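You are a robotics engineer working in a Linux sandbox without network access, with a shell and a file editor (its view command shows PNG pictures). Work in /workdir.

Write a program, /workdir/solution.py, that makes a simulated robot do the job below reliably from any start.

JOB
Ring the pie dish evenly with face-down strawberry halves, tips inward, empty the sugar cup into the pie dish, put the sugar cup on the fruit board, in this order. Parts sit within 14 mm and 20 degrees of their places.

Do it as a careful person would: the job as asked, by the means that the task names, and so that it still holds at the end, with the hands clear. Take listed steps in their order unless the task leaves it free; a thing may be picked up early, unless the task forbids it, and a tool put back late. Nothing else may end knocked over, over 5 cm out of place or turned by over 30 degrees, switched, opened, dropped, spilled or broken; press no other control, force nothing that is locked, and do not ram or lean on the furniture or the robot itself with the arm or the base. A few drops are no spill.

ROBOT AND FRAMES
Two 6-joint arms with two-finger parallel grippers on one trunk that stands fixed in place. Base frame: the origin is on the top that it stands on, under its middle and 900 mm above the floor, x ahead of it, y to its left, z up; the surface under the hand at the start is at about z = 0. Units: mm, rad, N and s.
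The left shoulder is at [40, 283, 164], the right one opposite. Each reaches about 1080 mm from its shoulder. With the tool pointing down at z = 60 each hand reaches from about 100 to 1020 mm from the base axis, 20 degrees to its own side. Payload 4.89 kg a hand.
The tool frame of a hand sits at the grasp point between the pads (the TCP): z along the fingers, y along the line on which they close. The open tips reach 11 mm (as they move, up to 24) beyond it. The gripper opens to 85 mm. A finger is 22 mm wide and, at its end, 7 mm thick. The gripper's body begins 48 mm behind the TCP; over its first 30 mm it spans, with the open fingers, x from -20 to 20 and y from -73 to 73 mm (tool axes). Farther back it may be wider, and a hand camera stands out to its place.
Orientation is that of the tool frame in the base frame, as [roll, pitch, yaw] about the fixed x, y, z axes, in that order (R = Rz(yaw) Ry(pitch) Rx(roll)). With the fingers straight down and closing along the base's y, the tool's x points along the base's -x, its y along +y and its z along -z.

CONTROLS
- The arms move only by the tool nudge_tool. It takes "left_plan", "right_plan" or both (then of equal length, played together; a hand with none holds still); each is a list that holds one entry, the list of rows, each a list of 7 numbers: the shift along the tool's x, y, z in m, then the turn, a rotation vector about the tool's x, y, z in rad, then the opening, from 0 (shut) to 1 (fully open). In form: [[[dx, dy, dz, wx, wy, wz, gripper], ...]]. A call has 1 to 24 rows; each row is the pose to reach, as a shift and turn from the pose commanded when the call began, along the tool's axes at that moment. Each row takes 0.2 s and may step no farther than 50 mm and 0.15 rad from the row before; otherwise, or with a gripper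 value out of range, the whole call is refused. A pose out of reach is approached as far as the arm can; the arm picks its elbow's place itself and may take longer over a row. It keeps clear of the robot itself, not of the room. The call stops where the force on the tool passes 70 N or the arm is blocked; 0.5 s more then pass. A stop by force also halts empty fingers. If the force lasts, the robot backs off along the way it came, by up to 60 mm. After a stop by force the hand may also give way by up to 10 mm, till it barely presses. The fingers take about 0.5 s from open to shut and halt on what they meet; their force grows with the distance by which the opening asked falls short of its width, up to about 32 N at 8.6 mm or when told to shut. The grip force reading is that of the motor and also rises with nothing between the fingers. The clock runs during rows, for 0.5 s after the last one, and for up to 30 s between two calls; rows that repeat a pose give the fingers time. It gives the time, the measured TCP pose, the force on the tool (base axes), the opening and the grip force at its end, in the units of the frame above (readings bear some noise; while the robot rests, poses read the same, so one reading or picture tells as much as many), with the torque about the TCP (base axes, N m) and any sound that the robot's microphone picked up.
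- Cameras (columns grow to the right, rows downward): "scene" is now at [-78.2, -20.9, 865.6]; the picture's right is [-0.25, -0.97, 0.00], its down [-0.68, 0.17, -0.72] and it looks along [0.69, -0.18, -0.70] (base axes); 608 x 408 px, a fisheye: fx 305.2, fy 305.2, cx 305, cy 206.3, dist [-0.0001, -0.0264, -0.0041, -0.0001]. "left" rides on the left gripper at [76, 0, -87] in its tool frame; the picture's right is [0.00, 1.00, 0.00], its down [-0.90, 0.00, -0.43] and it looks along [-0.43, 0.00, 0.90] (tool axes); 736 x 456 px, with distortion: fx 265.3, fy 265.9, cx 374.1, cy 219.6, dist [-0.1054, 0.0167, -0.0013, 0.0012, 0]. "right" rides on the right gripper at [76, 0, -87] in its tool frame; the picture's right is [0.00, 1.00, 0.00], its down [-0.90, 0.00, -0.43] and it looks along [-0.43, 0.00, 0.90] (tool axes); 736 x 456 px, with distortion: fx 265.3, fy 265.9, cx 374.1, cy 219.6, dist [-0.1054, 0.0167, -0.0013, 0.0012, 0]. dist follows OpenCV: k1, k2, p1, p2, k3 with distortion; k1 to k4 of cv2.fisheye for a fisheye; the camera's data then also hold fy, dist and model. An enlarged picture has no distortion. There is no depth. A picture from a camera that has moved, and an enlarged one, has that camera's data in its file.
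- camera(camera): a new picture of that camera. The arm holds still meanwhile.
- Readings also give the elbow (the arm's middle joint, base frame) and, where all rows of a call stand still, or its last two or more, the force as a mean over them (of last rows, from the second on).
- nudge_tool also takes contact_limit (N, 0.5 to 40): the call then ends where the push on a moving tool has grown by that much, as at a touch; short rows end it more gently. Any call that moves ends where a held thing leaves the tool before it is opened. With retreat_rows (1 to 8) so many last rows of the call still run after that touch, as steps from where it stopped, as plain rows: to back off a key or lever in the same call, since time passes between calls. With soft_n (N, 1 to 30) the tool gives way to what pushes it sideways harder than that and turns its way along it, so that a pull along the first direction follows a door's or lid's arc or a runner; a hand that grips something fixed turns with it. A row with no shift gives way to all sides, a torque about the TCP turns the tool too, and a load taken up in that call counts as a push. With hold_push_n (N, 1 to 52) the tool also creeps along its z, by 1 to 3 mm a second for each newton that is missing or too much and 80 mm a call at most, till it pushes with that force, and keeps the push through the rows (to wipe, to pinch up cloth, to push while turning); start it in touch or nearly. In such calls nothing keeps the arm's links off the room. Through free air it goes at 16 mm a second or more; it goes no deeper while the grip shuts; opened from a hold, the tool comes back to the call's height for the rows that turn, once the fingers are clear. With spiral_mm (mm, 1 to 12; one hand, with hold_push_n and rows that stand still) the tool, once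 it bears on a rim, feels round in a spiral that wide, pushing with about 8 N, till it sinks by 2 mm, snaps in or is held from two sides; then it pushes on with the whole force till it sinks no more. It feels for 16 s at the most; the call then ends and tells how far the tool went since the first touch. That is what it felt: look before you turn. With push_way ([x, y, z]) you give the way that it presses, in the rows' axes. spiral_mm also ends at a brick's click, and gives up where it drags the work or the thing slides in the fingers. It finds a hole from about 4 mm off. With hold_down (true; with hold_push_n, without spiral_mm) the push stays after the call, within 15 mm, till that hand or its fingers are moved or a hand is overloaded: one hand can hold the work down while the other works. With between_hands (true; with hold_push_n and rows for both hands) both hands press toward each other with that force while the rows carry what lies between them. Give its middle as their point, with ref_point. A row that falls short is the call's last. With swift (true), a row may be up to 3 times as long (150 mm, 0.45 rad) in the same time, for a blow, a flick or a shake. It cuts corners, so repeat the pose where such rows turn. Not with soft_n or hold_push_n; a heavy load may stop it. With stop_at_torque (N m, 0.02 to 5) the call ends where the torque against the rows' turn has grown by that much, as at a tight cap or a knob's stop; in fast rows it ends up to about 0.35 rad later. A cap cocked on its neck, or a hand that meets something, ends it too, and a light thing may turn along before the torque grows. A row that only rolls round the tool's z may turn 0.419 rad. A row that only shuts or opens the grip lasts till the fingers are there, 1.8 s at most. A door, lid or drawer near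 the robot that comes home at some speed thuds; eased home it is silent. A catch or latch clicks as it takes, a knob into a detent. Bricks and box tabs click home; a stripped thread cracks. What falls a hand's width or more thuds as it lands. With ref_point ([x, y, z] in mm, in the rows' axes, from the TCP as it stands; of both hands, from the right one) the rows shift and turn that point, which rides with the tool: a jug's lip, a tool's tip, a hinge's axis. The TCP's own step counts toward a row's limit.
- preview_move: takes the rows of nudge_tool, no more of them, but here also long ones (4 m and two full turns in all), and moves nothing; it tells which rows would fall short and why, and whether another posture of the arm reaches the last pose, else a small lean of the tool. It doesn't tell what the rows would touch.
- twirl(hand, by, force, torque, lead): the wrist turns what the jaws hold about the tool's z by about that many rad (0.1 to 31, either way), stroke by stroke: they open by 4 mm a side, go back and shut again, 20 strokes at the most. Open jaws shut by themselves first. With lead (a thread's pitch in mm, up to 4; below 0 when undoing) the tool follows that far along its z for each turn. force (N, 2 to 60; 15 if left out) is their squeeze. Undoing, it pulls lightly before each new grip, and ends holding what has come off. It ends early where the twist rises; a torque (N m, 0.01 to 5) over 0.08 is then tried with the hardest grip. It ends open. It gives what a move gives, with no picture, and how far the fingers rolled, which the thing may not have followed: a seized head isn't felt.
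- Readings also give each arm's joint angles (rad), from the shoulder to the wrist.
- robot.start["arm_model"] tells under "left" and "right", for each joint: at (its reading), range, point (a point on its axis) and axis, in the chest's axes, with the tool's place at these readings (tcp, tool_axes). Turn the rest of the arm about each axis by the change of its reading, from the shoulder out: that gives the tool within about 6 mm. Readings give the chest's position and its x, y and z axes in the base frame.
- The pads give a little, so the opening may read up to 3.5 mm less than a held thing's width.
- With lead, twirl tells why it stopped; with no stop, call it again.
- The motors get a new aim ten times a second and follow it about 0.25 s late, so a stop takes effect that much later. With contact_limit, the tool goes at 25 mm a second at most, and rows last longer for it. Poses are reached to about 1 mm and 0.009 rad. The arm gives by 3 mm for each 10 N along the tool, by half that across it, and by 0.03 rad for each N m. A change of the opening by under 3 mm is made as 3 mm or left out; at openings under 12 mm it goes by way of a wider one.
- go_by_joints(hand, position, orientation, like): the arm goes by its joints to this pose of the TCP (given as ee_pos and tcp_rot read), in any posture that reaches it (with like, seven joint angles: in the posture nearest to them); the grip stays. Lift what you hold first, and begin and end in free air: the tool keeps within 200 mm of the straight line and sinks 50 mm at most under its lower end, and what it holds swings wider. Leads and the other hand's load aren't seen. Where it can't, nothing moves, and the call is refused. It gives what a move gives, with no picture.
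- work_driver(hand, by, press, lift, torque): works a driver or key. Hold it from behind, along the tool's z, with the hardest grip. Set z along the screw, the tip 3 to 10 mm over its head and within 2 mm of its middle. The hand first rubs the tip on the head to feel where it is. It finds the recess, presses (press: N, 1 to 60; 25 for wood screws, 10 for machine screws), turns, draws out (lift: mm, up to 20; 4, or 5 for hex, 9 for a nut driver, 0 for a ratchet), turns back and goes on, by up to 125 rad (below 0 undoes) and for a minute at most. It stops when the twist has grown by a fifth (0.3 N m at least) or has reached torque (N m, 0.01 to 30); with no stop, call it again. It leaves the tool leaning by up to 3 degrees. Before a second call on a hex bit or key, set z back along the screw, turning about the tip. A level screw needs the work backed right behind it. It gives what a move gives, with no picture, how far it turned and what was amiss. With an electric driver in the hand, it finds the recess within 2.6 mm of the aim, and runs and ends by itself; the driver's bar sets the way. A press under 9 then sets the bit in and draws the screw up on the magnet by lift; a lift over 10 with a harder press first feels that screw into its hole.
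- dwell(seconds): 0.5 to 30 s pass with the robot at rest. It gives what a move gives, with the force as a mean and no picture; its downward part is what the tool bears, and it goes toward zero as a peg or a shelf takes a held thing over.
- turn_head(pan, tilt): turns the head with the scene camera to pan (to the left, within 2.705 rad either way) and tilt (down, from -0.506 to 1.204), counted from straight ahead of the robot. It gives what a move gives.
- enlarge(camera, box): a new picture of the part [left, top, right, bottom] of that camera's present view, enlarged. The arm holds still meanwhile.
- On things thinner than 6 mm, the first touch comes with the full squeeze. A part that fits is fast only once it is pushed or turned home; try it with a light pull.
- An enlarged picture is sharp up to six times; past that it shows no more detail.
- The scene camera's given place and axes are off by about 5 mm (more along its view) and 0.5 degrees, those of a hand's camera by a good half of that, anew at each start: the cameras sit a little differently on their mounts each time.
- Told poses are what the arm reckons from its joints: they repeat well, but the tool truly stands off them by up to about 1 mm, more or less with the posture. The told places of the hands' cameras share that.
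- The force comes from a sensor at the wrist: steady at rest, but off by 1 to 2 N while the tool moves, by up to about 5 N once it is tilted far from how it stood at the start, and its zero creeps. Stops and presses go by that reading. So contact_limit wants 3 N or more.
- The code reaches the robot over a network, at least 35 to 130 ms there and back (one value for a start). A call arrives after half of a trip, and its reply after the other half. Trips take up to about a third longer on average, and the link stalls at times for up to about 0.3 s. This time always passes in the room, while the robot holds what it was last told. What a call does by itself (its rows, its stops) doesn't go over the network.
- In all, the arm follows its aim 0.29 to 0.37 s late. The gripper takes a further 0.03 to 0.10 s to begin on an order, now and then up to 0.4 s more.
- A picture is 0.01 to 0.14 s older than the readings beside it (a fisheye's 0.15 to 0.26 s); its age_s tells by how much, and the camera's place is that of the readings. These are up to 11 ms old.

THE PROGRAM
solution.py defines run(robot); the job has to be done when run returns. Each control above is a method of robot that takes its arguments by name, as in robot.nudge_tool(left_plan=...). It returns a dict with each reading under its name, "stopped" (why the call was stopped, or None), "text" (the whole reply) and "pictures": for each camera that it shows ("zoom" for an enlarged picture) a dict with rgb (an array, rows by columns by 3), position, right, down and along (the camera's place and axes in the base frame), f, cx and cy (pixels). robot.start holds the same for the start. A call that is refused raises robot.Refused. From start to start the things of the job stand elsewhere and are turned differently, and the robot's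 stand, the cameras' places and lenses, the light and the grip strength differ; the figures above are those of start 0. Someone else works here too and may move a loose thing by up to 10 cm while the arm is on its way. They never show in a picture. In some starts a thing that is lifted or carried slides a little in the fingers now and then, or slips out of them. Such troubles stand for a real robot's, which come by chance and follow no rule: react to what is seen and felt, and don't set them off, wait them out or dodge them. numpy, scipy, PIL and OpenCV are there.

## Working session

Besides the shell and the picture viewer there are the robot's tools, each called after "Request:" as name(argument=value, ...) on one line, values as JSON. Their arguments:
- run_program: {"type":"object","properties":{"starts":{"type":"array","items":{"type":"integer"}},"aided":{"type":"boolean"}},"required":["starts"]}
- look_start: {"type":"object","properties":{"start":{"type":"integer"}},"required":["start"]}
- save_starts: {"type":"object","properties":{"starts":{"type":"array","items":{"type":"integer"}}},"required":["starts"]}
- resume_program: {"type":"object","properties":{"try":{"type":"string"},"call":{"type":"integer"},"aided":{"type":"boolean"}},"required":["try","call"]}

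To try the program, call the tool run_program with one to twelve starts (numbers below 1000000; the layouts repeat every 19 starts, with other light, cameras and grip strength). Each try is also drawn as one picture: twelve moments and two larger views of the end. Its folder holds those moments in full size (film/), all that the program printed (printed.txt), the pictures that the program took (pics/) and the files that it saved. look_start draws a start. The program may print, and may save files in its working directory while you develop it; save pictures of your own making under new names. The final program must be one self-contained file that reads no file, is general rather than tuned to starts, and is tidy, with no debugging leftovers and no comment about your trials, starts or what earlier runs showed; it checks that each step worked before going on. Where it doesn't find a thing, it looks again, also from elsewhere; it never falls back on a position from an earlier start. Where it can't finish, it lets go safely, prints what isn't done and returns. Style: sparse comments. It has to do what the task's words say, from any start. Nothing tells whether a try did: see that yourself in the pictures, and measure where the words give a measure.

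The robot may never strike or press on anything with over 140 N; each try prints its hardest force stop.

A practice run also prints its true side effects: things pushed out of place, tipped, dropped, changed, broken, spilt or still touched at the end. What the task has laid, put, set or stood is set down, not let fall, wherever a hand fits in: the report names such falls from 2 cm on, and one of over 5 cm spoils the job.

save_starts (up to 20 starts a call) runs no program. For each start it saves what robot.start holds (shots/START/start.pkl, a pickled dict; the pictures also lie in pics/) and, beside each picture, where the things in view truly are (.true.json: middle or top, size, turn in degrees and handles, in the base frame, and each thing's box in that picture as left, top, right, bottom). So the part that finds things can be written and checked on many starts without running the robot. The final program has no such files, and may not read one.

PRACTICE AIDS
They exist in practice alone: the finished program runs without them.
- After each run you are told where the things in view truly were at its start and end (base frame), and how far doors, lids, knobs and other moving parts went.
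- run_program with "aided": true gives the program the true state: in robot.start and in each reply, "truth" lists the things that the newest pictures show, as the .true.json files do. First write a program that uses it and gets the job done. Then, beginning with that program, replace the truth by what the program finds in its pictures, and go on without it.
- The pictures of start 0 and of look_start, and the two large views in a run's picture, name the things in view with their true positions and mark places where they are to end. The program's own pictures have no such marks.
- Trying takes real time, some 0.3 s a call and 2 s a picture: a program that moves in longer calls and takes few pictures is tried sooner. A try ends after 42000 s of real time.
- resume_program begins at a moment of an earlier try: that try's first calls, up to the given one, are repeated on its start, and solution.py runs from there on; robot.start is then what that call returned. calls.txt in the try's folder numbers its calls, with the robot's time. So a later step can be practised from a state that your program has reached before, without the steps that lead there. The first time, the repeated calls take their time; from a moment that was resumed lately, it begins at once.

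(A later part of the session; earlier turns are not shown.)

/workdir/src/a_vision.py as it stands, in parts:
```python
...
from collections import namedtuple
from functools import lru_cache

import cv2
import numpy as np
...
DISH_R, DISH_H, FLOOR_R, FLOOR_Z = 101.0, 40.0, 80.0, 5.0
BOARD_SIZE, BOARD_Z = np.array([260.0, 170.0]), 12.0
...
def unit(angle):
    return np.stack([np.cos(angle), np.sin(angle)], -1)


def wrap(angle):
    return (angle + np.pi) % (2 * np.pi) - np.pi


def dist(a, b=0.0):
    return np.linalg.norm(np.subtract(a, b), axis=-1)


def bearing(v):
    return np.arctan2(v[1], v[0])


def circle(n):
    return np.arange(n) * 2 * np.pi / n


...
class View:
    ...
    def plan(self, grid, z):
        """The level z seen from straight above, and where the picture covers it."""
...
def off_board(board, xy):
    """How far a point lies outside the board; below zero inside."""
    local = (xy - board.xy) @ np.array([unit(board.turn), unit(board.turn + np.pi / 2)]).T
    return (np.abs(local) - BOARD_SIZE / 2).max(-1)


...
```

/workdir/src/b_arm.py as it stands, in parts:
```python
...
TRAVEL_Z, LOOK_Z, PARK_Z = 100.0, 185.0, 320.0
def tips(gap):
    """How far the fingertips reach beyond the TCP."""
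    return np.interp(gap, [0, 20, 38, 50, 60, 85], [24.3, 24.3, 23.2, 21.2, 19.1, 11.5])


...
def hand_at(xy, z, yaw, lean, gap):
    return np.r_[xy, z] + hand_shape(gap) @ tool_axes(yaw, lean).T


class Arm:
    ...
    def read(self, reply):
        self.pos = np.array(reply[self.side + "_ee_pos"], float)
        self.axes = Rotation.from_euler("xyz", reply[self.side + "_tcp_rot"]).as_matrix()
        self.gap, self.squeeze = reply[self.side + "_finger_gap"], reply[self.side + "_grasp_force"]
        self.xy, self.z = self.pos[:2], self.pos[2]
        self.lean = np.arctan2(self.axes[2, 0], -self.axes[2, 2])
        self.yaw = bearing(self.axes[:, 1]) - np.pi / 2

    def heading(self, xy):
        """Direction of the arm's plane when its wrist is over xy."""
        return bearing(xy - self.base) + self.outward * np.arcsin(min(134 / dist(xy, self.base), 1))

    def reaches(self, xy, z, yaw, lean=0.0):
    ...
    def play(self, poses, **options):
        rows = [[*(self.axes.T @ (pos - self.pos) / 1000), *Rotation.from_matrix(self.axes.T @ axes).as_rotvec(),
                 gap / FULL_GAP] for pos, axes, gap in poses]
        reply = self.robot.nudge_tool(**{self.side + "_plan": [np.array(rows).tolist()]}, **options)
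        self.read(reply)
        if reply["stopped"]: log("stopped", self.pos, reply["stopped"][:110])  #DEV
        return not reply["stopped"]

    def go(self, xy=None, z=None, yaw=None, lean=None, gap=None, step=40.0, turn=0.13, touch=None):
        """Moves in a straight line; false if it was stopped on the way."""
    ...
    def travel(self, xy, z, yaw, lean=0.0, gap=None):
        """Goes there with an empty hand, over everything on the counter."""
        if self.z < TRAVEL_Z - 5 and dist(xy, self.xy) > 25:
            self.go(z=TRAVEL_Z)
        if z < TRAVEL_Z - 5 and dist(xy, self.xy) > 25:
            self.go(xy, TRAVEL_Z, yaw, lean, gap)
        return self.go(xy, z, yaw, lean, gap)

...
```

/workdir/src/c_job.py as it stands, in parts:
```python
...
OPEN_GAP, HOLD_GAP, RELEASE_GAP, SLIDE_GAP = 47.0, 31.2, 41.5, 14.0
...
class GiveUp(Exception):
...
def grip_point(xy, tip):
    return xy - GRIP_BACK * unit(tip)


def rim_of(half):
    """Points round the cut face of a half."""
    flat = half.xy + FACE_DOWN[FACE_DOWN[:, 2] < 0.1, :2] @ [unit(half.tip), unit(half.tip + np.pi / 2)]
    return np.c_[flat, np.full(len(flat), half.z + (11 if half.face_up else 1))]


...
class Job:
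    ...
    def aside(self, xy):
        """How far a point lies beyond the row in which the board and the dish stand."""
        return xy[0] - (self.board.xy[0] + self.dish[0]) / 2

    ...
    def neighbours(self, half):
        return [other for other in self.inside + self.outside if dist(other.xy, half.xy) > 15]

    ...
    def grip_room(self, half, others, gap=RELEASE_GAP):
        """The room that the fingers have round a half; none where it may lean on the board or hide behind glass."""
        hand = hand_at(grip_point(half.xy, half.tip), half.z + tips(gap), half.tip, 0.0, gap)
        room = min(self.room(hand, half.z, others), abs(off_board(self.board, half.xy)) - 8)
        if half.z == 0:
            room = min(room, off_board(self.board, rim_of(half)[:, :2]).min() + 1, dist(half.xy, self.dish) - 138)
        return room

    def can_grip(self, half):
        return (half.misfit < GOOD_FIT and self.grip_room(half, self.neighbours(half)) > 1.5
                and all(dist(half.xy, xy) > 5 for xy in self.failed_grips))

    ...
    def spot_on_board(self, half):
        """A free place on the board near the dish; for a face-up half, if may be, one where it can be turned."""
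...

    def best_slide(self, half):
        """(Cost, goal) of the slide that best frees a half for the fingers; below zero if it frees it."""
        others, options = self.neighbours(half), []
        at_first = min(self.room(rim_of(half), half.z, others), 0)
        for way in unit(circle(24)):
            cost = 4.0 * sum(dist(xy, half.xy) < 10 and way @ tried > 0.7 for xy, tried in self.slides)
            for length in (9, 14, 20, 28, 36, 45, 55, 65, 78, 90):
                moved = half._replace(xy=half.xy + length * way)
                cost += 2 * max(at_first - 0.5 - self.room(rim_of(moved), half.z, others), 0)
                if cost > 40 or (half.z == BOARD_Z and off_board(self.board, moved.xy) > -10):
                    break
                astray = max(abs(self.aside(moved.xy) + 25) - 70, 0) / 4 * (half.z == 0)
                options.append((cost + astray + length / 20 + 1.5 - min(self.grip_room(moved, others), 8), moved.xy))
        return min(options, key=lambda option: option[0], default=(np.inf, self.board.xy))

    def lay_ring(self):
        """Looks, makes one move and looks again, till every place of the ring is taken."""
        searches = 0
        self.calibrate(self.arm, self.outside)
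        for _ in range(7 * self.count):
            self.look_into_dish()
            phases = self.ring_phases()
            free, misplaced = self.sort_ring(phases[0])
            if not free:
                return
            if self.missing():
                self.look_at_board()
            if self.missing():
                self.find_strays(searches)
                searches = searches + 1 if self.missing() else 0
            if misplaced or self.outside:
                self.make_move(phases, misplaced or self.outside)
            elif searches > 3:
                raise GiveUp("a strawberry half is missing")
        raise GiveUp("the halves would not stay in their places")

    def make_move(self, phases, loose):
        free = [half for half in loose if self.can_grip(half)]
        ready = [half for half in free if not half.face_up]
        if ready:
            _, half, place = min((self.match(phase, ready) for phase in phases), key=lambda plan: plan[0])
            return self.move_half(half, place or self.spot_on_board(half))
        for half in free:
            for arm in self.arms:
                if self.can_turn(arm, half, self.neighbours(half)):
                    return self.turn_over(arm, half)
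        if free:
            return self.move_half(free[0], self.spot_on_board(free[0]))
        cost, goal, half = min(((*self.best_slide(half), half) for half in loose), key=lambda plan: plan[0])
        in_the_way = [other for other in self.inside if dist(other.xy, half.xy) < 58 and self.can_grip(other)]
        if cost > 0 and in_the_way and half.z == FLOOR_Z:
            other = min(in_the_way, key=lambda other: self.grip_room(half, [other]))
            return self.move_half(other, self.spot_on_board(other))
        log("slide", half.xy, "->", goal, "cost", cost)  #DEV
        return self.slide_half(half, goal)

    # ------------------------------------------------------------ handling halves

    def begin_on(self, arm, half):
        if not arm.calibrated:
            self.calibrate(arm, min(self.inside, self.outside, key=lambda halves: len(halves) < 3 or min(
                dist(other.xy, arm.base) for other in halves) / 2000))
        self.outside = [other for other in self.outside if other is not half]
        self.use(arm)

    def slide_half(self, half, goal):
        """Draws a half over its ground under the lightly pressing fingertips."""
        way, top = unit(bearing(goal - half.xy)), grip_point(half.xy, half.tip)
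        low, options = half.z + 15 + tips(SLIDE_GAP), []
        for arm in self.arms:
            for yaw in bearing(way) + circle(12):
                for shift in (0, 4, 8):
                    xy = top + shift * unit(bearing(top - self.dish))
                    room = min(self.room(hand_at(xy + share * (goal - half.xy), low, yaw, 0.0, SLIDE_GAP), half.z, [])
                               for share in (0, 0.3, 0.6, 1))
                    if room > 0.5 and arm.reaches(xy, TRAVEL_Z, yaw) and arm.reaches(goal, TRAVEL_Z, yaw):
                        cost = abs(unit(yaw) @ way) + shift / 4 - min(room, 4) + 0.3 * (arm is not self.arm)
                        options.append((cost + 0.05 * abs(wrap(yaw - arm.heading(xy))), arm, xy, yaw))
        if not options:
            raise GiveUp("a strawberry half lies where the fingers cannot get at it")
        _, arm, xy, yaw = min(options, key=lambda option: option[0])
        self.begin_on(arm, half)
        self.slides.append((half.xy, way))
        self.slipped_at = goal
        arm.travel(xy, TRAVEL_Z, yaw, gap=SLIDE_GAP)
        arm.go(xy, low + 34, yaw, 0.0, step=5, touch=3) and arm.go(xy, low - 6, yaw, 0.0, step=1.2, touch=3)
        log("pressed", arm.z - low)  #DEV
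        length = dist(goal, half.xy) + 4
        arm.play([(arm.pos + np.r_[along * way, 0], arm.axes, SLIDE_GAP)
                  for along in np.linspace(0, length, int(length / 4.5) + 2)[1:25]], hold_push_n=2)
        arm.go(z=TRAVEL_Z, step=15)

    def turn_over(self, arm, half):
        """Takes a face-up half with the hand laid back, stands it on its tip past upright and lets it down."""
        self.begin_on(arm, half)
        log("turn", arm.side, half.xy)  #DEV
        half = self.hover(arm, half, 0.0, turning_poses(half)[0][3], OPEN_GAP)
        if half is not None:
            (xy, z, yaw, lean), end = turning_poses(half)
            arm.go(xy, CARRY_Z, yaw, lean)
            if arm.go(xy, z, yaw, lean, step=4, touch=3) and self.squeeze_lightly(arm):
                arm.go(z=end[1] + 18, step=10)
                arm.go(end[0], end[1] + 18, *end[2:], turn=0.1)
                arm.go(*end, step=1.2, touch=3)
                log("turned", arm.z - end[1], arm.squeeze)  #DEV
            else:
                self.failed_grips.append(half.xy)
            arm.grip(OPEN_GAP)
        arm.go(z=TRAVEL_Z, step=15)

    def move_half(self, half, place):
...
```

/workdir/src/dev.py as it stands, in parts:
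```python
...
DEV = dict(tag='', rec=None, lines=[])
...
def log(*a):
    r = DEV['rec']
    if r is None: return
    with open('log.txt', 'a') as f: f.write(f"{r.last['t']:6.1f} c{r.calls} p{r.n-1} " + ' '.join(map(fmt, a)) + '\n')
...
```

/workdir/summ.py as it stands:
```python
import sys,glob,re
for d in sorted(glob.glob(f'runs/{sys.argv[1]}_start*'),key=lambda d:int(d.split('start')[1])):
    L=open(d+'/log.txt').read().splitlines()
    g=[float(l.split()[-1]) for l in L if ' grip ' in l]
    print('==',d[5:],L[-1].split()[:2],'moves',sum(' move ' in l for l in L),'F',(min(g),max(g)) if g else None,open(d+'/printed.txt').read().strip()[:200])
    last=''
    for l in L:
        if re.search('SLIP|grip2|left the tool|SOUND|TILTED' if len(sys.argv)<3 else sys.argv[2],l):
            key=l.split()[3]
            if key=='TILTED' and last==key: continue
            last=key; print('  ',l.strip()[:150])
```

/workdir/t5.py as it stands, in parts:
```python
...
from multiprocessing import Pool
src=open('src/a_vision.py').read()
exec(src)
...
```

```bash
cd /workdir && sed -i "s/    print('==',d\[5:\]/    print('==',d[5:]/; s/open(d+'\/printed.txt').read().strip()\[:200\]/open(d+'\/printed.txt').read().strip()[-300:]/" summ.py && python3 summ.py 024 'SLIP|grip2|DROP|SOUND|TILTED|slide|pressed|turn|MOVED|DONE|move.*up'
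```

```text
== 024_start2 ['773.8', 'c472'] moves 13 F (6.3, 9.9) 
   109.1 c70 p16 DROP rim [697.6  30.7] d 99.7
   109.1 c70 p16 SLIPPED [696.6 -24.2  70.9]
   111.6 c73 p16 TILTED (728.0 51.0 7.0) 169 89.0
   168.3 c110 p24 DROP rim [686.1  16.2] d 83.5
   168.3 c110 p24 SLIPPED [700.8 -37.8  70.6]
   206.3 c138 p31 move left [704.5 256.7] -> [673.5 170.5] flip 3.1 up
   241.4 c163 p36 slide [670.5  59. ] -> [622.9  86.5] cost -3.8
   254.4 c167 p36 pressed 0.2
   287.0 c191 p42 DROP rim [660.7  20.8] d 86.3
   287.0 c191 p42 SLIPPED [683.6 -31.   71.8]
   289.4 c194 p42 TILTED (635.0 42.0 7.0) 169 -86.0
   300.1 c202 p47 slide [634.   41.5] -> [577.7  74. ] cost -3.2
   311.9 c206 p47 pressed 2.7
   329.1 c218 p52 slide [727.8  50.6] -> [709.8  81.8] cost -0.7
   342.6 c222 p52 pressed 3.7
   348.8 c226 p52 TILTED (728.0 52.0 7.0) 169 89.0
   358.4 c234 p57 slide [633.8  42.5] -> [643.1  77.2] cost -0.7
   371.6 c238 p57 pressed 2.3
   378.0 c242 p57 TILTED (634.0 43.0 7.0) 169 -87.0
   389.3 c250 p62 slide [633.9  41.3] -> [577.6  73.8] cost 0.75
   400.3 c254 p62 pressed 2.8
   417.6 c266 p67 slide [727.9  51.2] -> [709.9  82.3] cost 3.3
   431.4 c270 p67 pressed 3.2
   437.6 c274 p67 TILTED (727.0 63.0 7.0) 169 92.0
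   446.4 c282 p72 move left [727.1  62.1] -> [661.  170.5] flip 3.1 up
   463.9 c293 p73 TILTED (662.0 170.0 55.0) 169 -29.0
   483.3 c307 p78 turn left [662.1 171.8]
   508.8 c317 p79 turned 1.3 9.7
   550.8 c347 p86 slide [632.3  42.2] -> [641.6  77. ] cost 3.3
   563.2 c351 p86 pressed 2.2
   569.3 c355 p86 TILTED (633.0 43.0 7.0) 169 -90.0
   576.6 c361 p90 slide [633.3  41.6] -> [577.   74.1] cost 4.8
   587.5 c365 p90 pressed 3.1
   603.4 c375 p94 slide [633.1  41. ] -> [642.4  75.8] cost 7.3
   614.6 c379 p94 pressed 1.8
   621.0 c383 p94 TILTED (631.0 47.0 7.0) 169 -91.0
   629.2 c389 p98 slide [631.1  46.6] -> [718.   69.9] cost 3.9
   640.4 c393 p98 pressed 1.6
   648.8 c397 p98 TILTED (637.0 51.0 7.0) 169 -91.0
   656.7 c403 p102 slide [636.8  51. ] -> [574.   67.8] cost 1.3
   667.7 c407 p102 pressed 1.6
   675.2 c411 p102 TILTED (569.0 69.0 7.0) 169 -91.0
   684.5 c417 p106 move left [568.5  69. ] -> [673.5 170.5] flip 0 up
   699.4 c427 p107 TILTED (675.0 172.0 54.0) 169 -30.0
   713.2 c437 p110 turn left [674.  171.2]
   735.0 c446 p111 turned 1.0 9.9
   773.8 c472 p116 RING DONE
== 024_start4 ['365.4', 'c257'] moves 10 F (7.4, 11.4) 
   107.0 c71 p16 DROP rim [ 628.7 -239.5] d 98.0
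   107.0 c71 p16 SLIPPED [ 606.9 -293.    71.5]
   161.4 c111 p24 DROP rim [ 645.8 -248.9] d 85.0
   161.4 c111 p24 SLIPPED [ 642.8 -268.5   71.9]
   163.8 c114 p24 TILTED (721.0 -209.0 7.0) 169 -172.0
   225.5 c160 p35 move right [ 720.5 -208.4] -> [ 678.5 -115.2] flip 0 up
   238.5 c171 p36 TILTED (679.0 -115.0 53.0) 169 -150.0
   256.0 c185 p41 turn right [ 678.7 -114.6]
   274.7 c194 p42 turned 2.1 11.5
   314.6 c224 p49 slide [ 614.5 -206.1] -> [ 561.4 -191.9] cost -2.4
   327.4 c228 p49 pressed 1.2
   365.4 c257 p56 RING DONE
== 024_start6 ['1270.9', 'c760'] moves 10 F (6.2, 8.9) Not done from this step on: ring (the halves would not stay in their places)
   128.9 c77 p19 DROP rim [ 712.4 -172.3] d 97.9
   128.9 c77 p19 SLIPPED [ 715.7 -231.6   70.6]
   131.4 c80 p19 TILTED (705.0 -156.0 7.0) 169 -89.0
   180.8 c117 p27 DROP rim [ 627.5 -176.8] d 83.4
   180.8 c117 p27 SLIPPED [ 632.8 -233.2   71.6]
   246.1 c166 p38 slide [ 629.3 -134.9] -> [ 566.5 -118.1] cost -1.6
   258.0 c170 p38 pressed 1.4
   291.6 c194 p44 DROP rim [ 597.5 -194.8] d 85.2
   291.6 c194 p44 SLIPPED [ 617.2 -247.4   71.1]
   294.1 c197 p44 TILTED (654.0 -217.0 12.0) 169 144.0
   294.1 c197 p45 slide [ 654.8 -218. ] -> [ 647.8 -205.8] cost -3.5
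   308.4 c201 p45 pressed 3.7
   312.9 c205 p45 TILTED (654.0 -212.0 12.0) 169 144.0
   312.9 c205 p46 slide [ 654.7 -212.9] -> [ 648.4 -206.5] cost 0.619
   324.0 c209 p46 pressed 2.8
   328.3 c213 p46 TILTED (648.0 -199.0 12.0) 169 143.0
   328.3 c213 p47 move right [ 648.7 -198.9] -> [628.5 -46.8] flip 0 up
   350.7 c225 p48 TILTED (628.0 -47.0 54.0) 169 -30.0
   373.2 c240 p53 turn left [629.1 -46.2]
   395.4 c249 p54 turned 2.3 8.6
   440.6 c279 p61 slide [ 704.8 -155.3] -> [ 730.3 -129.8] cost 6.7
   457.5 c284 p61 pressed 2.2
   464.3 c288 p61 TILTED (704.0 -155.0 7.0) 169 -94.0
   473.3 c294 p65 slide [ 704.3 -154.8] -> [ 686.3 -123.6] cost 7.4
   485.0 c298 p65 pressed 3.7
   497.9 c308 p69 slide [ 703.7 -154.6] -> [ 729.2 -129.1] cost 11.4
   508.7 c312 p69 pressed 3.7
   514.6 c316 p69 TILTED (704.0 -154.0 7.0) 169 -97.0
   521.7 c322 p73 slide [ 703.9 -154.1] -> [ 685.9 -122.9] cost 11.1
   532.6 c326 p73 pressed 2.3
   538.4 c330 p73 TILTED (681.0 -120.0 7.0) 169 -97.0
   545.6 c336 p77 slide [ 680.2 -120.1] -> [ 699.5 -125.3] cost 4.4
   556.2 c340 p77 pressed 3.4
   561.3 c344 p77 TILTED (687.0 -123.0 7.0) 169 -97.0
   568.5 c350 p81 slide [ 686.2 -122.5] -> [ 677.2 -122.5] cost 6.4
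   579.5 c354 p81 pressed 2.4
   584.1 c358 p81 TILTED (685.0 -122.0 7.0) 169 -97.0
   591.4 c364 p85 slide [ 684.5 -122.4] -> [ 690.9 -116. ] cost 7.2
   605.3 c368 p85 pressed 3.9
   610.0 c372 p85 TILTED (685.0 -116.0 7.0) 169 -94.0
   617.0 c378 p89 slide [ 684.6 -116.3] -> [ 686.9 -125. ] cost 7.9
   629.2 c382 p89 pressed 3.5
   633.8 c386 p89 TILTED (684.0 -122.0 7.0) 169 -96.0
   641.1 c392 p93 slide [ 683.  -122.1] -> [ 678.5 -114.3] cost 8.2
   651.8 c396 p93 pressed 4.0
   656.3 c400 p93 TILTED (683.0 -122.0 7.0) 169 -96.0
   663.2 c406 p97 slide [ 682.4 -122.1] -> [ 691.1 -124.4] cost 9.9
   675.3 c410 p97 pressed 2.5
   679.8 c414 p97 TILTED (692.0 -125.0 7.0) 169 -96.0
   686.8 c420 p101 slide [ 691.3 -124.7] -> [ 700. -127.] cost 10.1
   697.7 c424 p101 pressed 2.8
   702.3 c428 p101 TILTED (698.0 -127.0 7.0) 169 -96.0
   709.4 c434 p105 slide [ 697.9 -126.8] -> [ 689.2 -124.5] cost 6.7
   720.4 c438 p105 pressed 2.2
   724.9 c442 p105 TILTED (684.0 -123.0 7.0) 169 -96.0
   732.2 c448 p109 slide [ 683.7 -123. ] -> [ 690.1 -116.7] cost 11.0
   745.5 c452 p109 pressed 4.0
   750.2 c456 p109 TILTED (685.0 -119.0 7.0) 169 -93.0
   757.3 c462 p113 slide [ 684.7 -118.2] -> [ 675.7 -118.2] cost 11.0
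   771.5 c466 p113 pressed 2.6
   775.9 c470 p113 TILTED (671.0 -119.0 7.0) 169 -93.0
   783.0 c476 p117 slide [ 670.2 -118.8] -> [ 689.5 -124. ] cost 6.2
   794.1 c480 p117 pressed 2.7
   799.2 c484 p117 TILTED (687.0 -124.0 7.0) 169 -93.0
   806.4 c490 p121 slide [ 686.3 -123.9] -> [ 681.8 -116.1] cost 11.1
   817.8 c494 p121 pressed 3.8
   822.3 c498 p121 TILTED (685.0 -123.0 7.0) 169 -93.0
   829.3 c504 p125 slide [ 684.6 -122.6] -> [ 691.  -116.2] cost 15.0
   841.4 c508 p125 pressed 4.0
   846.2 c512 p125 TILTED (685.0 -117.0 7.0) 169 -89.0
   853.2 c518 p129 slide [ 684.2 -116.5] -> [ 686.6 -125.2] cost 11.8
   865.2 c522 p129 pressed 3.4
   869.7 c526 p129 TILTED (683.0 -123.0 7.0) 169 -91.0
   877.0 c532 p133 slide [ 682.8 -122.9] -> [ 673.8 -122.9] cost 15.0
   889.0 c536 p133 pressed 3.2
   901.0 c546 p137 slide [ 682.2 -123.5] -> [ 677.7 -115.7] cost 15.1
   913.0 c550 p137 pressed 3.7
   917.5 c554 p137 TILTED (682.0 -123.0 7.0) 169 -91.0
   924.5 c560 p141 slide [ 681.6 -122.8] -> [ 688.  -116.4] cost 19.0
   936.6 c564 p141 pressed 3.9
   941.3 c568 p141 TILTED (682.0 -119.0 7.0) 169 -89.0
   948.2 c574 p145 slide [ 681.8 -118.7] -> [ 701.2 -123.9] cost 13.8
   961.9 c578 p145 pressed 2.8
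   966.9 c582 p145 TILTED (682.0 -120.0 7.0) 169 -91.0
   974.0 c588 p149 slide [ 681.4 -120.3] -> [ 700.7 -125.5] cost 16.7
   984.8 c592 p149 pressed 3.1
   989.9 c596 p149 TILTED (696.0 -125.0 7.0) 169 -91.0
   997.2 c602 p153 slide [ 695.1 -125. ] -> [ 699.6 -117.2] cost 7.0
   1010.2 c606 p153 pressed 3.8
   1014.8 c610 p153 TILTED (695.0 -119.0 7.0) 169 -89.0
   1021.8 c616 p157 slide [ 695.4 -118.7] -> [ 697.7 -127.4] cost 7.1
   1033.3 c620 p157 pressed 3.7
   1037.8 c624 p157 TILTED (695.0 -127.0 7.0) 169 -90.0
   1045.0 c630 p161 slide [ 694.8 -126.6] -> [ 708.8 -126.6] cost 9.0
   1057.1 c634 p161 pressed 3.7
   1069.3 c644 p165 slide [ 694.8 -126.9] -> [ 699.3 -119.1] cost 11.0
   1083.1 c648 p165 pressed 3.7
   1087.8 c652 p165 TILTED (694.0 -123.0 7.0) 169 -87.0
   1095.1 c658 p169 slide [ 693.9 -123. ] -> [ 702.6 -125.3] cost 13.3
   1108.3 c662 p169 pressed 2.4
   1112.8 c666 p169 TILTED (703.0 -126.0 7.0) 169 -87.0
   1119.9 c672 p173 slide [ 702.2 -125.4] -> [ 693.2 -125.4] cost 10.1
   1131.1 c676 p173 pressed 2.3
   1135.6 c680 p173 TILTED (707.0 -125.0 7.0) 169 -87.0
   1143.3 c686 p177 slide [ 706.4 -125.3] -> [ 715.1 -127.6] cost 6.1
   1154.5 c690 p177 pressed 2.1
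   1159.0 c694 p177 TILTED (715.0 -127.0 7.0) 169 -87.0
   1166.2 c700 p181 slide [ 714.4 -127.2] -> [ 705.4 -127.2] cost 5.6
   1177.2 c704 p181 pressed 2.4
   1181.7 c708 p181 TILTED (701.0 -128.0 7.0) 169 -87.0
   1188.8 c714 p185 slide [ 700.4 -127.9] -> [ 695.9 -120.1] cost 11.0
   1200.8 c718 p185 pressed 3.5
   1205.3 c722 p185 TILTED (699.0 -126.0 7.0) 169 -87.0
   1212.5 c728 p189 slide [ 698.2 -126. ] -> [ 693.7 -118.2] cost 14.9
   1223.2 c732 p189 pressed 3.8
   1227.8 c736 p189 TILTED (697.0 -125.0 7.0) 169 -86.0
   1235.1 c742 p193 slide [ 697.  -125.2] -> [ 701.5 -117.4] cost 15.2
   1247.0 c746 p193 pressed 3.7
   1251.8 c750 p193 TILTED (697.0 -117.0 7.0) 169 -84.0
   1258.9 c756 p197 slide [ 696.9 -116.8] -> [ 688.2 -119.1] cost 7.0
   1270.9 c760 p197 pressed 2.2
```

```bash
cd /workdir && python3 - <<'E'
p='src/c_job.py'; s=open(p).read()
a=s.index("    def best_slide"); b=s.index("    def lay_ring")
s=s[:a]+'''    def slide_goals(self, half):
        """(Cost, goal) of the slides that may free a half for the fingers; the cost is below zero if they do."""
        others = self.neighbours(half)
        at_first = min(self.room(rim_of(half), half.z, others), 0)
        for way in unit(circle(36)):
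            cost = 3.0 * sum(dist(xy, half.xy) < 15 and way @ tried > 0.9 for xy, tried in self.slides)
            for length in (9, 14, 20, 28, *range(36, 140, 10)):
                moved = half._replace(xy=half.xy + length * way)
                cost += max(at_first - 1.5 - self.room(rim_of(moved), half.z, others), 0) ** 2 / 2
                if cost > 40 or (half.z == BOARD_Z and off_board(self.board, moved.xy) > -10):
                    break
                astray = max(abs(self.aside(moved.xy) + 25) - 85, 0) / 4 * (half.z == 0)
                room = self.grip_room(moved, others)
                yield cost + astray + length / 40 - min(room, 10) / 2 + 6 * (room < 2.5), moved.xy

    def slide_hold(self, half, goal, caged):
        """The best (cost, arm, xy, z, yaw, gap) to slide a half: loosely between the fingers, or under their tips."""
        move, holds = goal - half.xy, []
        if caged:
            reach = (rim_of(half)[:, :2] - half.xy) @ move / dist(move)
            middle = half.xy + (reach.min() + reach.max()) / 2 * move / dist(move)
            gap, heights, turns, others = round(np.ptp(reach) + 7), (3.5, 14.5), circle(2), self.neighbours(half)
        else:
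            middle, gap, heights, turns, others = grip_point(half.xy, half.tip), SLIDE_GAP, (15,), circle(8), []
        for height, turn, shift in product(heights, turns, (0, -4, 4, -8, 8)):
            yaw = bearing(move) + np.pi / 2 + turn
            xy, z = middle + shift * unit(yaw), half.z + height + tips(gap)
            room = min(self.room(hand_at(xy + share * move, z, yaw, 0.0, gap), half.z, others)
                       for share in np.linspace(0, 1, 6))
            cost = 2 * abs(np.sin(turn)) + abs(shift) / 4 + height / 20 - min(room, 4)
            holds += [(cost + 0.3 * (arm is not self.arm) + 0.05 * abs(wrap(yaw - arm.heading(xy))), arm, xy, z, yaw, gap)
                      for arm in self.arms
                      if room > 1 and arm.reaches(xy, TRAVEL_Z, yaw) and arm.reaches(xy + move, TRAVEL_Z, yaw)]
        return min(holds, key=lambda hold: hold[0], default=None)

    def best_slide(self, halves):
        """The (cost, half, goal, hold) that best frees one of these; a face-up half rolls under the fingertips."""
        plans = [(cost + 5 * (caged != half.face_up), half, goal, caged)
                 for half in halves for cost, goal in self.slide_goals(half) for caged in (False, True)]
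        for cost, half, goal, caged in sorted(plans, key=lambda plan: plan[0])[:150]:
            hold = self.slide_hold(half, goal, caged)
            if hold:
                return cost, half, goal, hold[1:]
        return np.inf, halves[0], None, None

'''+s[b:]
a=s.index("        cost, goal, half = min(((*self.best_slide"); b=s.index("    # ------------------------------------------------------------ handling halves")
s=s[:a]+'''        cost, half, goal, hold = self.best_slide(loose)
        in_the_way = [other for other in self.inside if dist(other.xy, half.xy) < 58 and self.can_grip(other)]
        if cost > 0 and in_the_way and half.z == FLOOR_Z:
            other = min(in_the_way, key=lambda other: self.grip_room(half, [other]))
            return self.move_half(other, self.spot_on_board(other))
        if hold is None:
            raise GiveUp("a strawberry half lies where the fingers cannot get at it")
        log("slide", half.xy, "->", goal, "cost", cost, "gap", hold[-1], "h", hold[2] - half.z - tips(hold[-1]), "up" * half.face_up)  #DEV
        return self.slide_half(half, goal, *hold)

'''+s[b:]
a=s.index("    def slide_half"); b=s.index("    def turn_over")
s=s[:a]+'''    def slide_half(self, half, goal, arm, xy, z, yaw, gap):
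        """Draws a half over its ground, where the fingers have no room to grip it."""
        self.begin_on(arm, half)
        way, length = unit(bearing(goal - half.xy)), dist(goal, half.xy) + 3.5
        self.slides.append((half.xy, way))
        self.slipped_at = goal
        arm.travel(xy, TRAVEL_Z, yaw, gap=gap)
        if gap == SLIDE_GAP:
            if arm.go(xy, z + 34, yaw, 0.0, step=5, touch=3):
                arm.go(xy, z - 6, yaw, 0.0, step=1.2, touch=3)
            log("pressed", arm.z - z)  #DEV
            arm.play([(arm.pos + np.r_[along * way, 0], arm.axes, gap)
                      for along in np.linspace(0, length, min(int(length / 4.5) + 2, 25))[1:]], hold_push_n=2)
        elif arm.go(xy, half.z + tips(gap) + 45, yaw, 0.0, step=5, touch=3) and arm.go(xy, z, yaw, step=2, touch=3):
            arm.go(xy + length * way, z, yaw, 0.0, step=4, touch=3)
            arm.go(arm.xy - 2.5 * way)
        arm.go(z=TRAVEL_Z, step=15)

'''+s[b:]
open(p,'w').write(s)
p='src/a_vision.py'; s=open(p).read()
s=s.replace("from functools import lru_cache\n","from functools import lru_cache\nfrom itertools import product\n")
open(p,'w').write(s)
E
python3 build.py drop.py
cat > summ.py <<'E'
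import sys,glob,re
for d in sorted(glob.glob(f'runs/{sys.argv[1]}_start*'),key=lambda d:int(d.split('start')[1])):
    L=open(d+'/log.txt').read().splitlines()
    g=[float(l.split()[-1]) for l in L if ' grip ' in l]
    c=lambda k: sum(k in l for l in L)
    print('==',d[5:],L[-1].split()[:2],'moves',c(' move '),'slips',c('SLIPPED'),'slides',c(' slide '),'turns',c(' turn '),'F',(min(g),max(g)) if g else None,open(d+'/printed.txt').read().strip()[-300:])
    n=0
    for l in L:
        if re.search('grip2|SOUND|MOVED pie' if len(sys.argv)<3 else sys.argv[2],l):
            n+=1
            if n<=int(sys.argv[3] if len(sys.argv)>3 else 28): print('  ',re.sub(r' +',' ',l.strip())[:130])
E
```

```text
1310 lines
```

Request:
run_program(starts=[2,6,8], aided=true)

```text
start 2: the program ran to its end; ended at 507 s after 318 calls; force stops 0; side effects: none; picture: runs/025_start2/film.png
truly, at the start (base frame, mm): pie dish middle [670.0, -65.0, 20.0], turned 147.0 degrees; strawberry half middle [624.0, 346.0, 21.0], turned -70.0 degrees; strawberry half middle [613.0, 285.0, 21.0], turned 81.0 degrees; strawberry half middle [630.0, 224.0, 21.0], turned -94.0 degrees; strawberry half middle [632.0, 157.0, 21.0], turned -113.0 degrees; strawberry half middle [692.0, 319.0, 21.0], turned 121.0 degrees; strawberry half middle [708.0, 255.0, 21.0], turned -102.0 degrees; strawberry half middle [698.0, 193.0, 21.0], turned 119.0 degrees; sugar cup middle [629.0, -306.0, 17.0], turned 166.0 degrees; fruit board middle [661.0, 255.0, 6.0], turned -87.0 degrees; strawberry slice middle [385.0, -48.0, 70.0], turned -155.0 degrees; strawberry slice middle [383.0, -73.0, 54.0], turned -47.0 degrees; strawberry slice middle [394.0, -34.0, 60.0], turned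 86.0 degrees; strawberry slice middle [372.0, -55.0, 60.0], turned 126.0 degrees; strawberry slice middle [366.0, -78.0, 55.0], turned -32.0 degrees; strawberry slice middle [393.0, -56.0, 48.0], turned -38.0 degrees
truly, at the end (base frame, mm): pie dish middle [670.0, -65.0, 20.0], turned 147.0 degrees; strawberry half middle [628.0, -99.0, 14.0], turned -52.0 degrees; strawberry half middle [711.0, -98.0, 14.0], turned 51.0 degrees; strawberry half middle [670.0, -119.0, 14.0], turned 0.0 degrees; strawberry half middle [648.0, -18.0, 14.0], turned -156.0 degrees; strawberry half middle [722.0, -55.0, 14.0], turned 103.0 degrees; strawberry half middle [621.0, -53.0, 14.0], turned -102.0 degrees; strawberry half middle [693.0, -18.0, 14.0], turned 153.0 degrees; sugar cup middle [629.0, -306.0, 17.0], turned 166.0 degrees; fruit board middle [661.0, 255.0, 6.0], turned -87.0 degrees; sugar dish middle [435.0, -435.0, 23.0], turned -90.0 degrees; scraps tub lid middle [649.0, 650.0, 135.0], turned to -0.0 degrees (shut 0.0, open 108.0); strawberry middle [442.0, 403.0, 14.0], turned -71.0 degrees; kitchen scale tare button middle [564.0, -565.0, 19.0], slid to -0.0 (shut 0.0, open 2.0); strawberry middle [390.0, 395.0, 14.0], turned -74.0 degrees; strawberry clamshell middle [395.0, 371.0, 19.0], turned -81.0 degrees
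truly, parts that move: scraps tub lid turns from 0 (shut) to 108 (open) degrees: -0 at the start, -0 to -0 on the way, -0 at the end; kitchen scale tare button slides from 0 (shut) to 2 (open) mm: -0 at the start, -0 to -0 on the way, -0 at the end; clamshell lid turns from 0 (shut) to 180 (open) degrees: 180 at the start, 180 to 180 on the way, 180 at the end

start 6: the program ran to its end; ended at 610 s after 384 calls; force stops 0; side effects: none; picture: runs/025_start6/film.png
truly, at the start (base frame, mm): pie dish middle [658.0, -254.0, 20.0], turned -74.0 degrees; strawberry half middle [687.0, -55.0, 21.0], turned 108.0 degrees; strawberry half middle [700.0, 5.0, 21.0], turned -102.0 degrees; strawberry half middle [686.0, 67.0, 21.0], turned 84.0 degrees; strawberry half middle [686.0, 134.0, 21.0], turned 65.0 degrees; strawberry half middle [620.0, -26.0, 21.0], turned -62.0 degrees; strawberry half middle [606.0, 39.0, 21.0], turned 76.0 degrees; strawberry half middle [619.0, 101.0, 21.0], turned -63.0 degrees; sugar cup middle [634.0, -477.0, 17.0], turned -141.0 degrees; fruit board middle [653.0, 38.0, 6.0], turned 90.0 degrees; strawberry slice middle [385.0, -148.0, 70.0], turned -155.0 degrees; strawberry slice middle [383.0, -173.0, 54.0], turned -47.0 degrees; strawberry slice middle [366.0, -178.0, 55.0], turned -32.0 degrees; strawberry slice middle [372.0, -155.0, 60.0], turned 126.0 degrees; strawberry slice middle [394.0, -134.0, 60.0], turned 86.0 degrees; strawberry slice middle [393.0, -156.0, 48.0], turned -38.0 degrees
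truly, at the end (base frame, mm): pie dish middle [658.0, -254.0, 20.0], turned -74.0 degrees; strawberry half middle [696.0, -217.0, 14.0], turned 135.0 degrees; strawberry half middle [612.0, -229.0, 14.0], turned -118.0 degrees; strawberry half middle [640.0, -304.0, 14.0], turned -15.0 degrees; strawberry half middle [688.0, -297.0, 14.0], turned 35.0 degrees; strawberry half middle [650.0, -201.0, 14.0], turned -170.0 degrees; strawberry half middle [711.0, -258.0, 14.0], turned 86.0 degrees; strawberry half middle [607.0, -274.0, 14.0], turned -70.0 degrees; sugar cup middle [634.0, -477.0, 17.0], turned -141.0 degrees; fruit board middle [653.0, 38.0, 6.0], turned 90.0 degrees; scraps tub lid middle [649.0, 550.0, 135.0], turned to -0.0 degrees (shut 0.0, open 108.0); sugar dish middle [435.0, -535.0, 23.0], turned -90.0 degrees; scraps tub middle [650.0, 550.0, 64.0], turned -90.0 degrees; tea towel middle [345.0, 552.0, 3.0], its own corners [[178.0, 666.0, 1.0], [180.0, 661.0, 3.0], [187.0, 662.0, 4.0], [192.0, 662.0, 6.0]], 27% lying open; teaspoon middle [265.0, -550.0, 7.0], turned -15.0 degrees; kitchen scale tare button middle [564.0, -665.0, 19.0], slid to -0.0 (shut 0.0, open 2.0)
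truly, parts that move: scraps tub lid turns from 0 (shut) to 108 (open) degrees: -0 at the start, -0 to -0 on the way, -0 at the end; kitchen scale tare button slides from 0 (shut) to 2 (open) mm: -0 at the start, -0 to -0 on the way, -0 at the end; clamshell lid turns from 0 (shut) to 180 (open) degrees: 180 at the start, 180 to 180 on the way, 180 at the end; scraps tub handle turns from -138 (shut) to 138 (open) degrees: -138 at the start, -138 to -138 on the way, -138 at the end

start 8: the program ran to its end; ended at 482 s after 320 calls; force stops 0; side effects: none; picture: runs/025_start8/film.png
truly, at the start (base frame, mm): pie dish middle [663.0, -99.0, 20.0], turned 84.0 degrees; strawberry half middle [670.0, 89.0, 21.0], turned 84.0 degrees; strawberry half middle [706.0, 139.0, 21.0], turned -125.0 degrees; strawberry half middle [718.0, 202.0, 21.0], turned 60.0 degrees; strawberry half middle [745.0, 262.0, 21.0], turned 41.0 degrees; strawberry half middle [621.0, 143.0, 21.0], turned -85.0 degrees; strawberry half middle [634.0, 208.0, 21.0], turned 52.0 degrees; strawberry half middle [670.0, 259.0, 21.0], turned -87.0 degrees; sugar cup middle [623.0, -281.0, 17.0], turned -47.0 degrees; fruit board middle [676.0, 187.0, 6.0], turned 67.0 degrees; strawberry slice middle [385.0, -48.0, 70.0], turned -155.0 degrees; strawberry slice middle [383.0, -73.0, 54.0], turned -47.0 degrees; strawberry slice middle [366.0, -78.0, 55.0], turned -32.0 degrees; strawberry slice middle [372.0, -55.0, 60.0], turned 126.0 degrees; strawberry middle [448.0, 356.0, 15.0], turned 76.0 degrees; strawberry top middle [459.0, 231.0, 21.0], turned -116.0 degrees
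truly, at the end (base frame, mm): pie dish middle [663.0, -99.0, 20.0], turned 84.0 degrees; strawberry half middle [714.0, -86.0, 14.0], turned 104.0 degrees; strawberry half middle [639.0, -51.0, 14.0], turned -153.0 degrees; strawberry half middle [622.0, -134.0, 14.0], turned -50.0 degrees; strawberry half middle [683.0, -50.0, 14.0], turned 156.0 degrees; strawberry half middle [664.0, -153.0, 14.0], turned 3.0 degrees; strawberry half middle [706.0, -131.0, 14.0], turned 54.0 degrees; strawberry half middle [611.0, -88.0, 14.0], turned -102.0 degrees; sugar cup middle [623.0, -281.0, 17.0], turned -47.0 degrees; fruit board middle [676.0, 187.0, 6.0], turned 67.0 degrees; scraps tub lid middle [649.0, 650.0, 135.0], turned to -0.0 degrees (shut 0.0, open 108.0); sugar dish middle [435.0, -435.0, 23.0], turned -90.0 degrees; strawberry middle [442.0, 403.0, 14.0], turned -71.0 degrees; strawberry middle [390.0, 395.0, 14.0], turned -74.0 degrees; kitchen scale tare button middle [564.0, -565.0, 19.0], slid to -0.0 (shut 0.0, open 2.0); strawberry clamshell middle [395.0, 371.0, 19.0], turned -81.0 degrees
truly, parts that move: clamshell lid turns from 0 (shut) to 180 (open) degrees: 180 at the start, 180 to 180 on the way, 180 at the end; scraps tub lid turns from 0 (shut) to 108 (open) degrees: -0 at the start, -0 to -0 on the way, -0 at the end; kitchen scale tare button slides from 0 (shut) to 2 (open) mm: -0 at the start, -0 to -0 on the way, -0 at the end
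```

```bash
cd /workdir && python3 summ.py 025 'grip2|DROP|SOUND|TILTED|slide|turned|MOVED|DONE'
```

```text
== 025_start2 ['502.1', 'c317'] moves 12 slips 3 slides 3 turns 1 F (6.1, 9.7) 
   119.4 c78 p19 DROP rim [632.6 24.5] d 97.3
   174.0 c118 p27 DROP rim [686.4 16.9] d 84.1
   241.7 c165 p37 slide [657.6 47.6] -> [595.5 70.2] cost -3.4 gap 14.0 h 15.0
   294.1 c194 p43 DROP rim [606.5 -7.9] d 85.4
   296.8 c197 p43 TILTED (600.0 74.0 7.0) 169 119.0
   328.7 c217 p49 TILTED (674.0 170.0 55.0) 169 -30.0
   339.2 c225 p50 TILTED (675.0 170.0 19.0) 169 -30.0
   368.1 c240 p55 turned 1.7 9.4
   411.3 c270 p62 slide [704.8 56. ] -> [624. 85.5] cost -2.6 gap 14.0 h 15.0
   445.7 c285 p66 slide [660.9 71.7] -> [615.6 79.7] cost -3.9 gap 14.0 h 15.0
   502.1 c317 p73 RING DONE
== 025_start6 ['605.1', 'c383'] moves 14 slips 3 slides 5 turns 1 F (6.1, 9.1) 
   127.5 c77 p19 DROP rim [ 712.6 -172.8] d 97.6
   130.1 c80 p19 TILTED (710.0 -131.0 7.0) 169 -50.0
   179.9 c117 p27 DROP rim [ 627.4 -176.6] d 83.6
   245.0 c166 p38 slide [ 634.6 -137.6] -> [ 569.6 -126.2] cost -3.4 gap 14.0 h 15.0
   297.2 c195 p44 DROP rim [ 594.8 -196.6] d 86.0
   299.7 c198 p45 slide [ 612.3 -238.8] -> [ 625.2 -223.5] cost -2.1 gap 14.0 h 15.0
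   379.3 c251 p55 slide [ 662.2 -208. ] -> [ 632.6 -243.3] cost -3.9 gap 14.0 h 15.0
   452.7 c298 p62 slide [ 709.7 -131.2] -> [ 573.7 -131.2] cost 1.4 gap 51 h 3.5 up
   476.5 c307 p62 TILTED (577.0 -118.0 7.0) 169 -96.0
   483.4 c313 p66 slide [ 576.7 -118.4] -> [ 545.5 -136.4] cost -4.0 gap 52 h 3.5 up
   503.6 c321 p66 TILTED (549.0 -138.0 7.0) 169 -85.0
   525.1 c337 p71 TILTED (629.0 -47.0 54.0) 169 -30.0
   536.0 c345 p72 TILTED (629.0 -46.0 19.0) 169 -28.0
   565.8 c357 p75 turned 2.6 9.3
   605.1 c383 p80 RING DONE
== 025_start8 ['477.2', 'c319'] moves 12 slips 3 slides 1 turns 2 F (6.7, 9.5) 
   109.7 c71 p16 DROP rim [613. -13.5] d 98.6
   112.0 c74 p16 TILTED (563.0 17.0 7.0) 169 -71.0
   166.2 c111 p24 DROP rim [714.9 -33.4] d 83.5
   247.6 c172 p36 DROP rim [693.1 -17.5] d 87.0
   249.9 c175 p36 TILTED (707.0 7.0 7.0) 169 74.0
   274.5 c194 p42 TILTED (640.0 117.0 55.0) 168 -30.0
   284.6 c202 p43 TILTED (640.0 116.0 19.0) 169 -30.0
   310.4 c217 p48 turned 1.3 9.3
   353.9 c247 p55 slide [707.5 7.7] -> [583.4 29.6] cost -1.9 gap 53 h 3.5 up
   375.8 c256 p55 TILTED (583.0 28.0 7.0) 169 81.0
   397.8 c272 p60 TILTED (640.0 115.0 53.0) 170 -30.0
   408.0 c280 p61 TILTED (640.0 114.0 19.0) 169 -29.0
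   435.2 c292 p64 turned 1.5 8.7
   477.2 c319 p69 RING DONE
```

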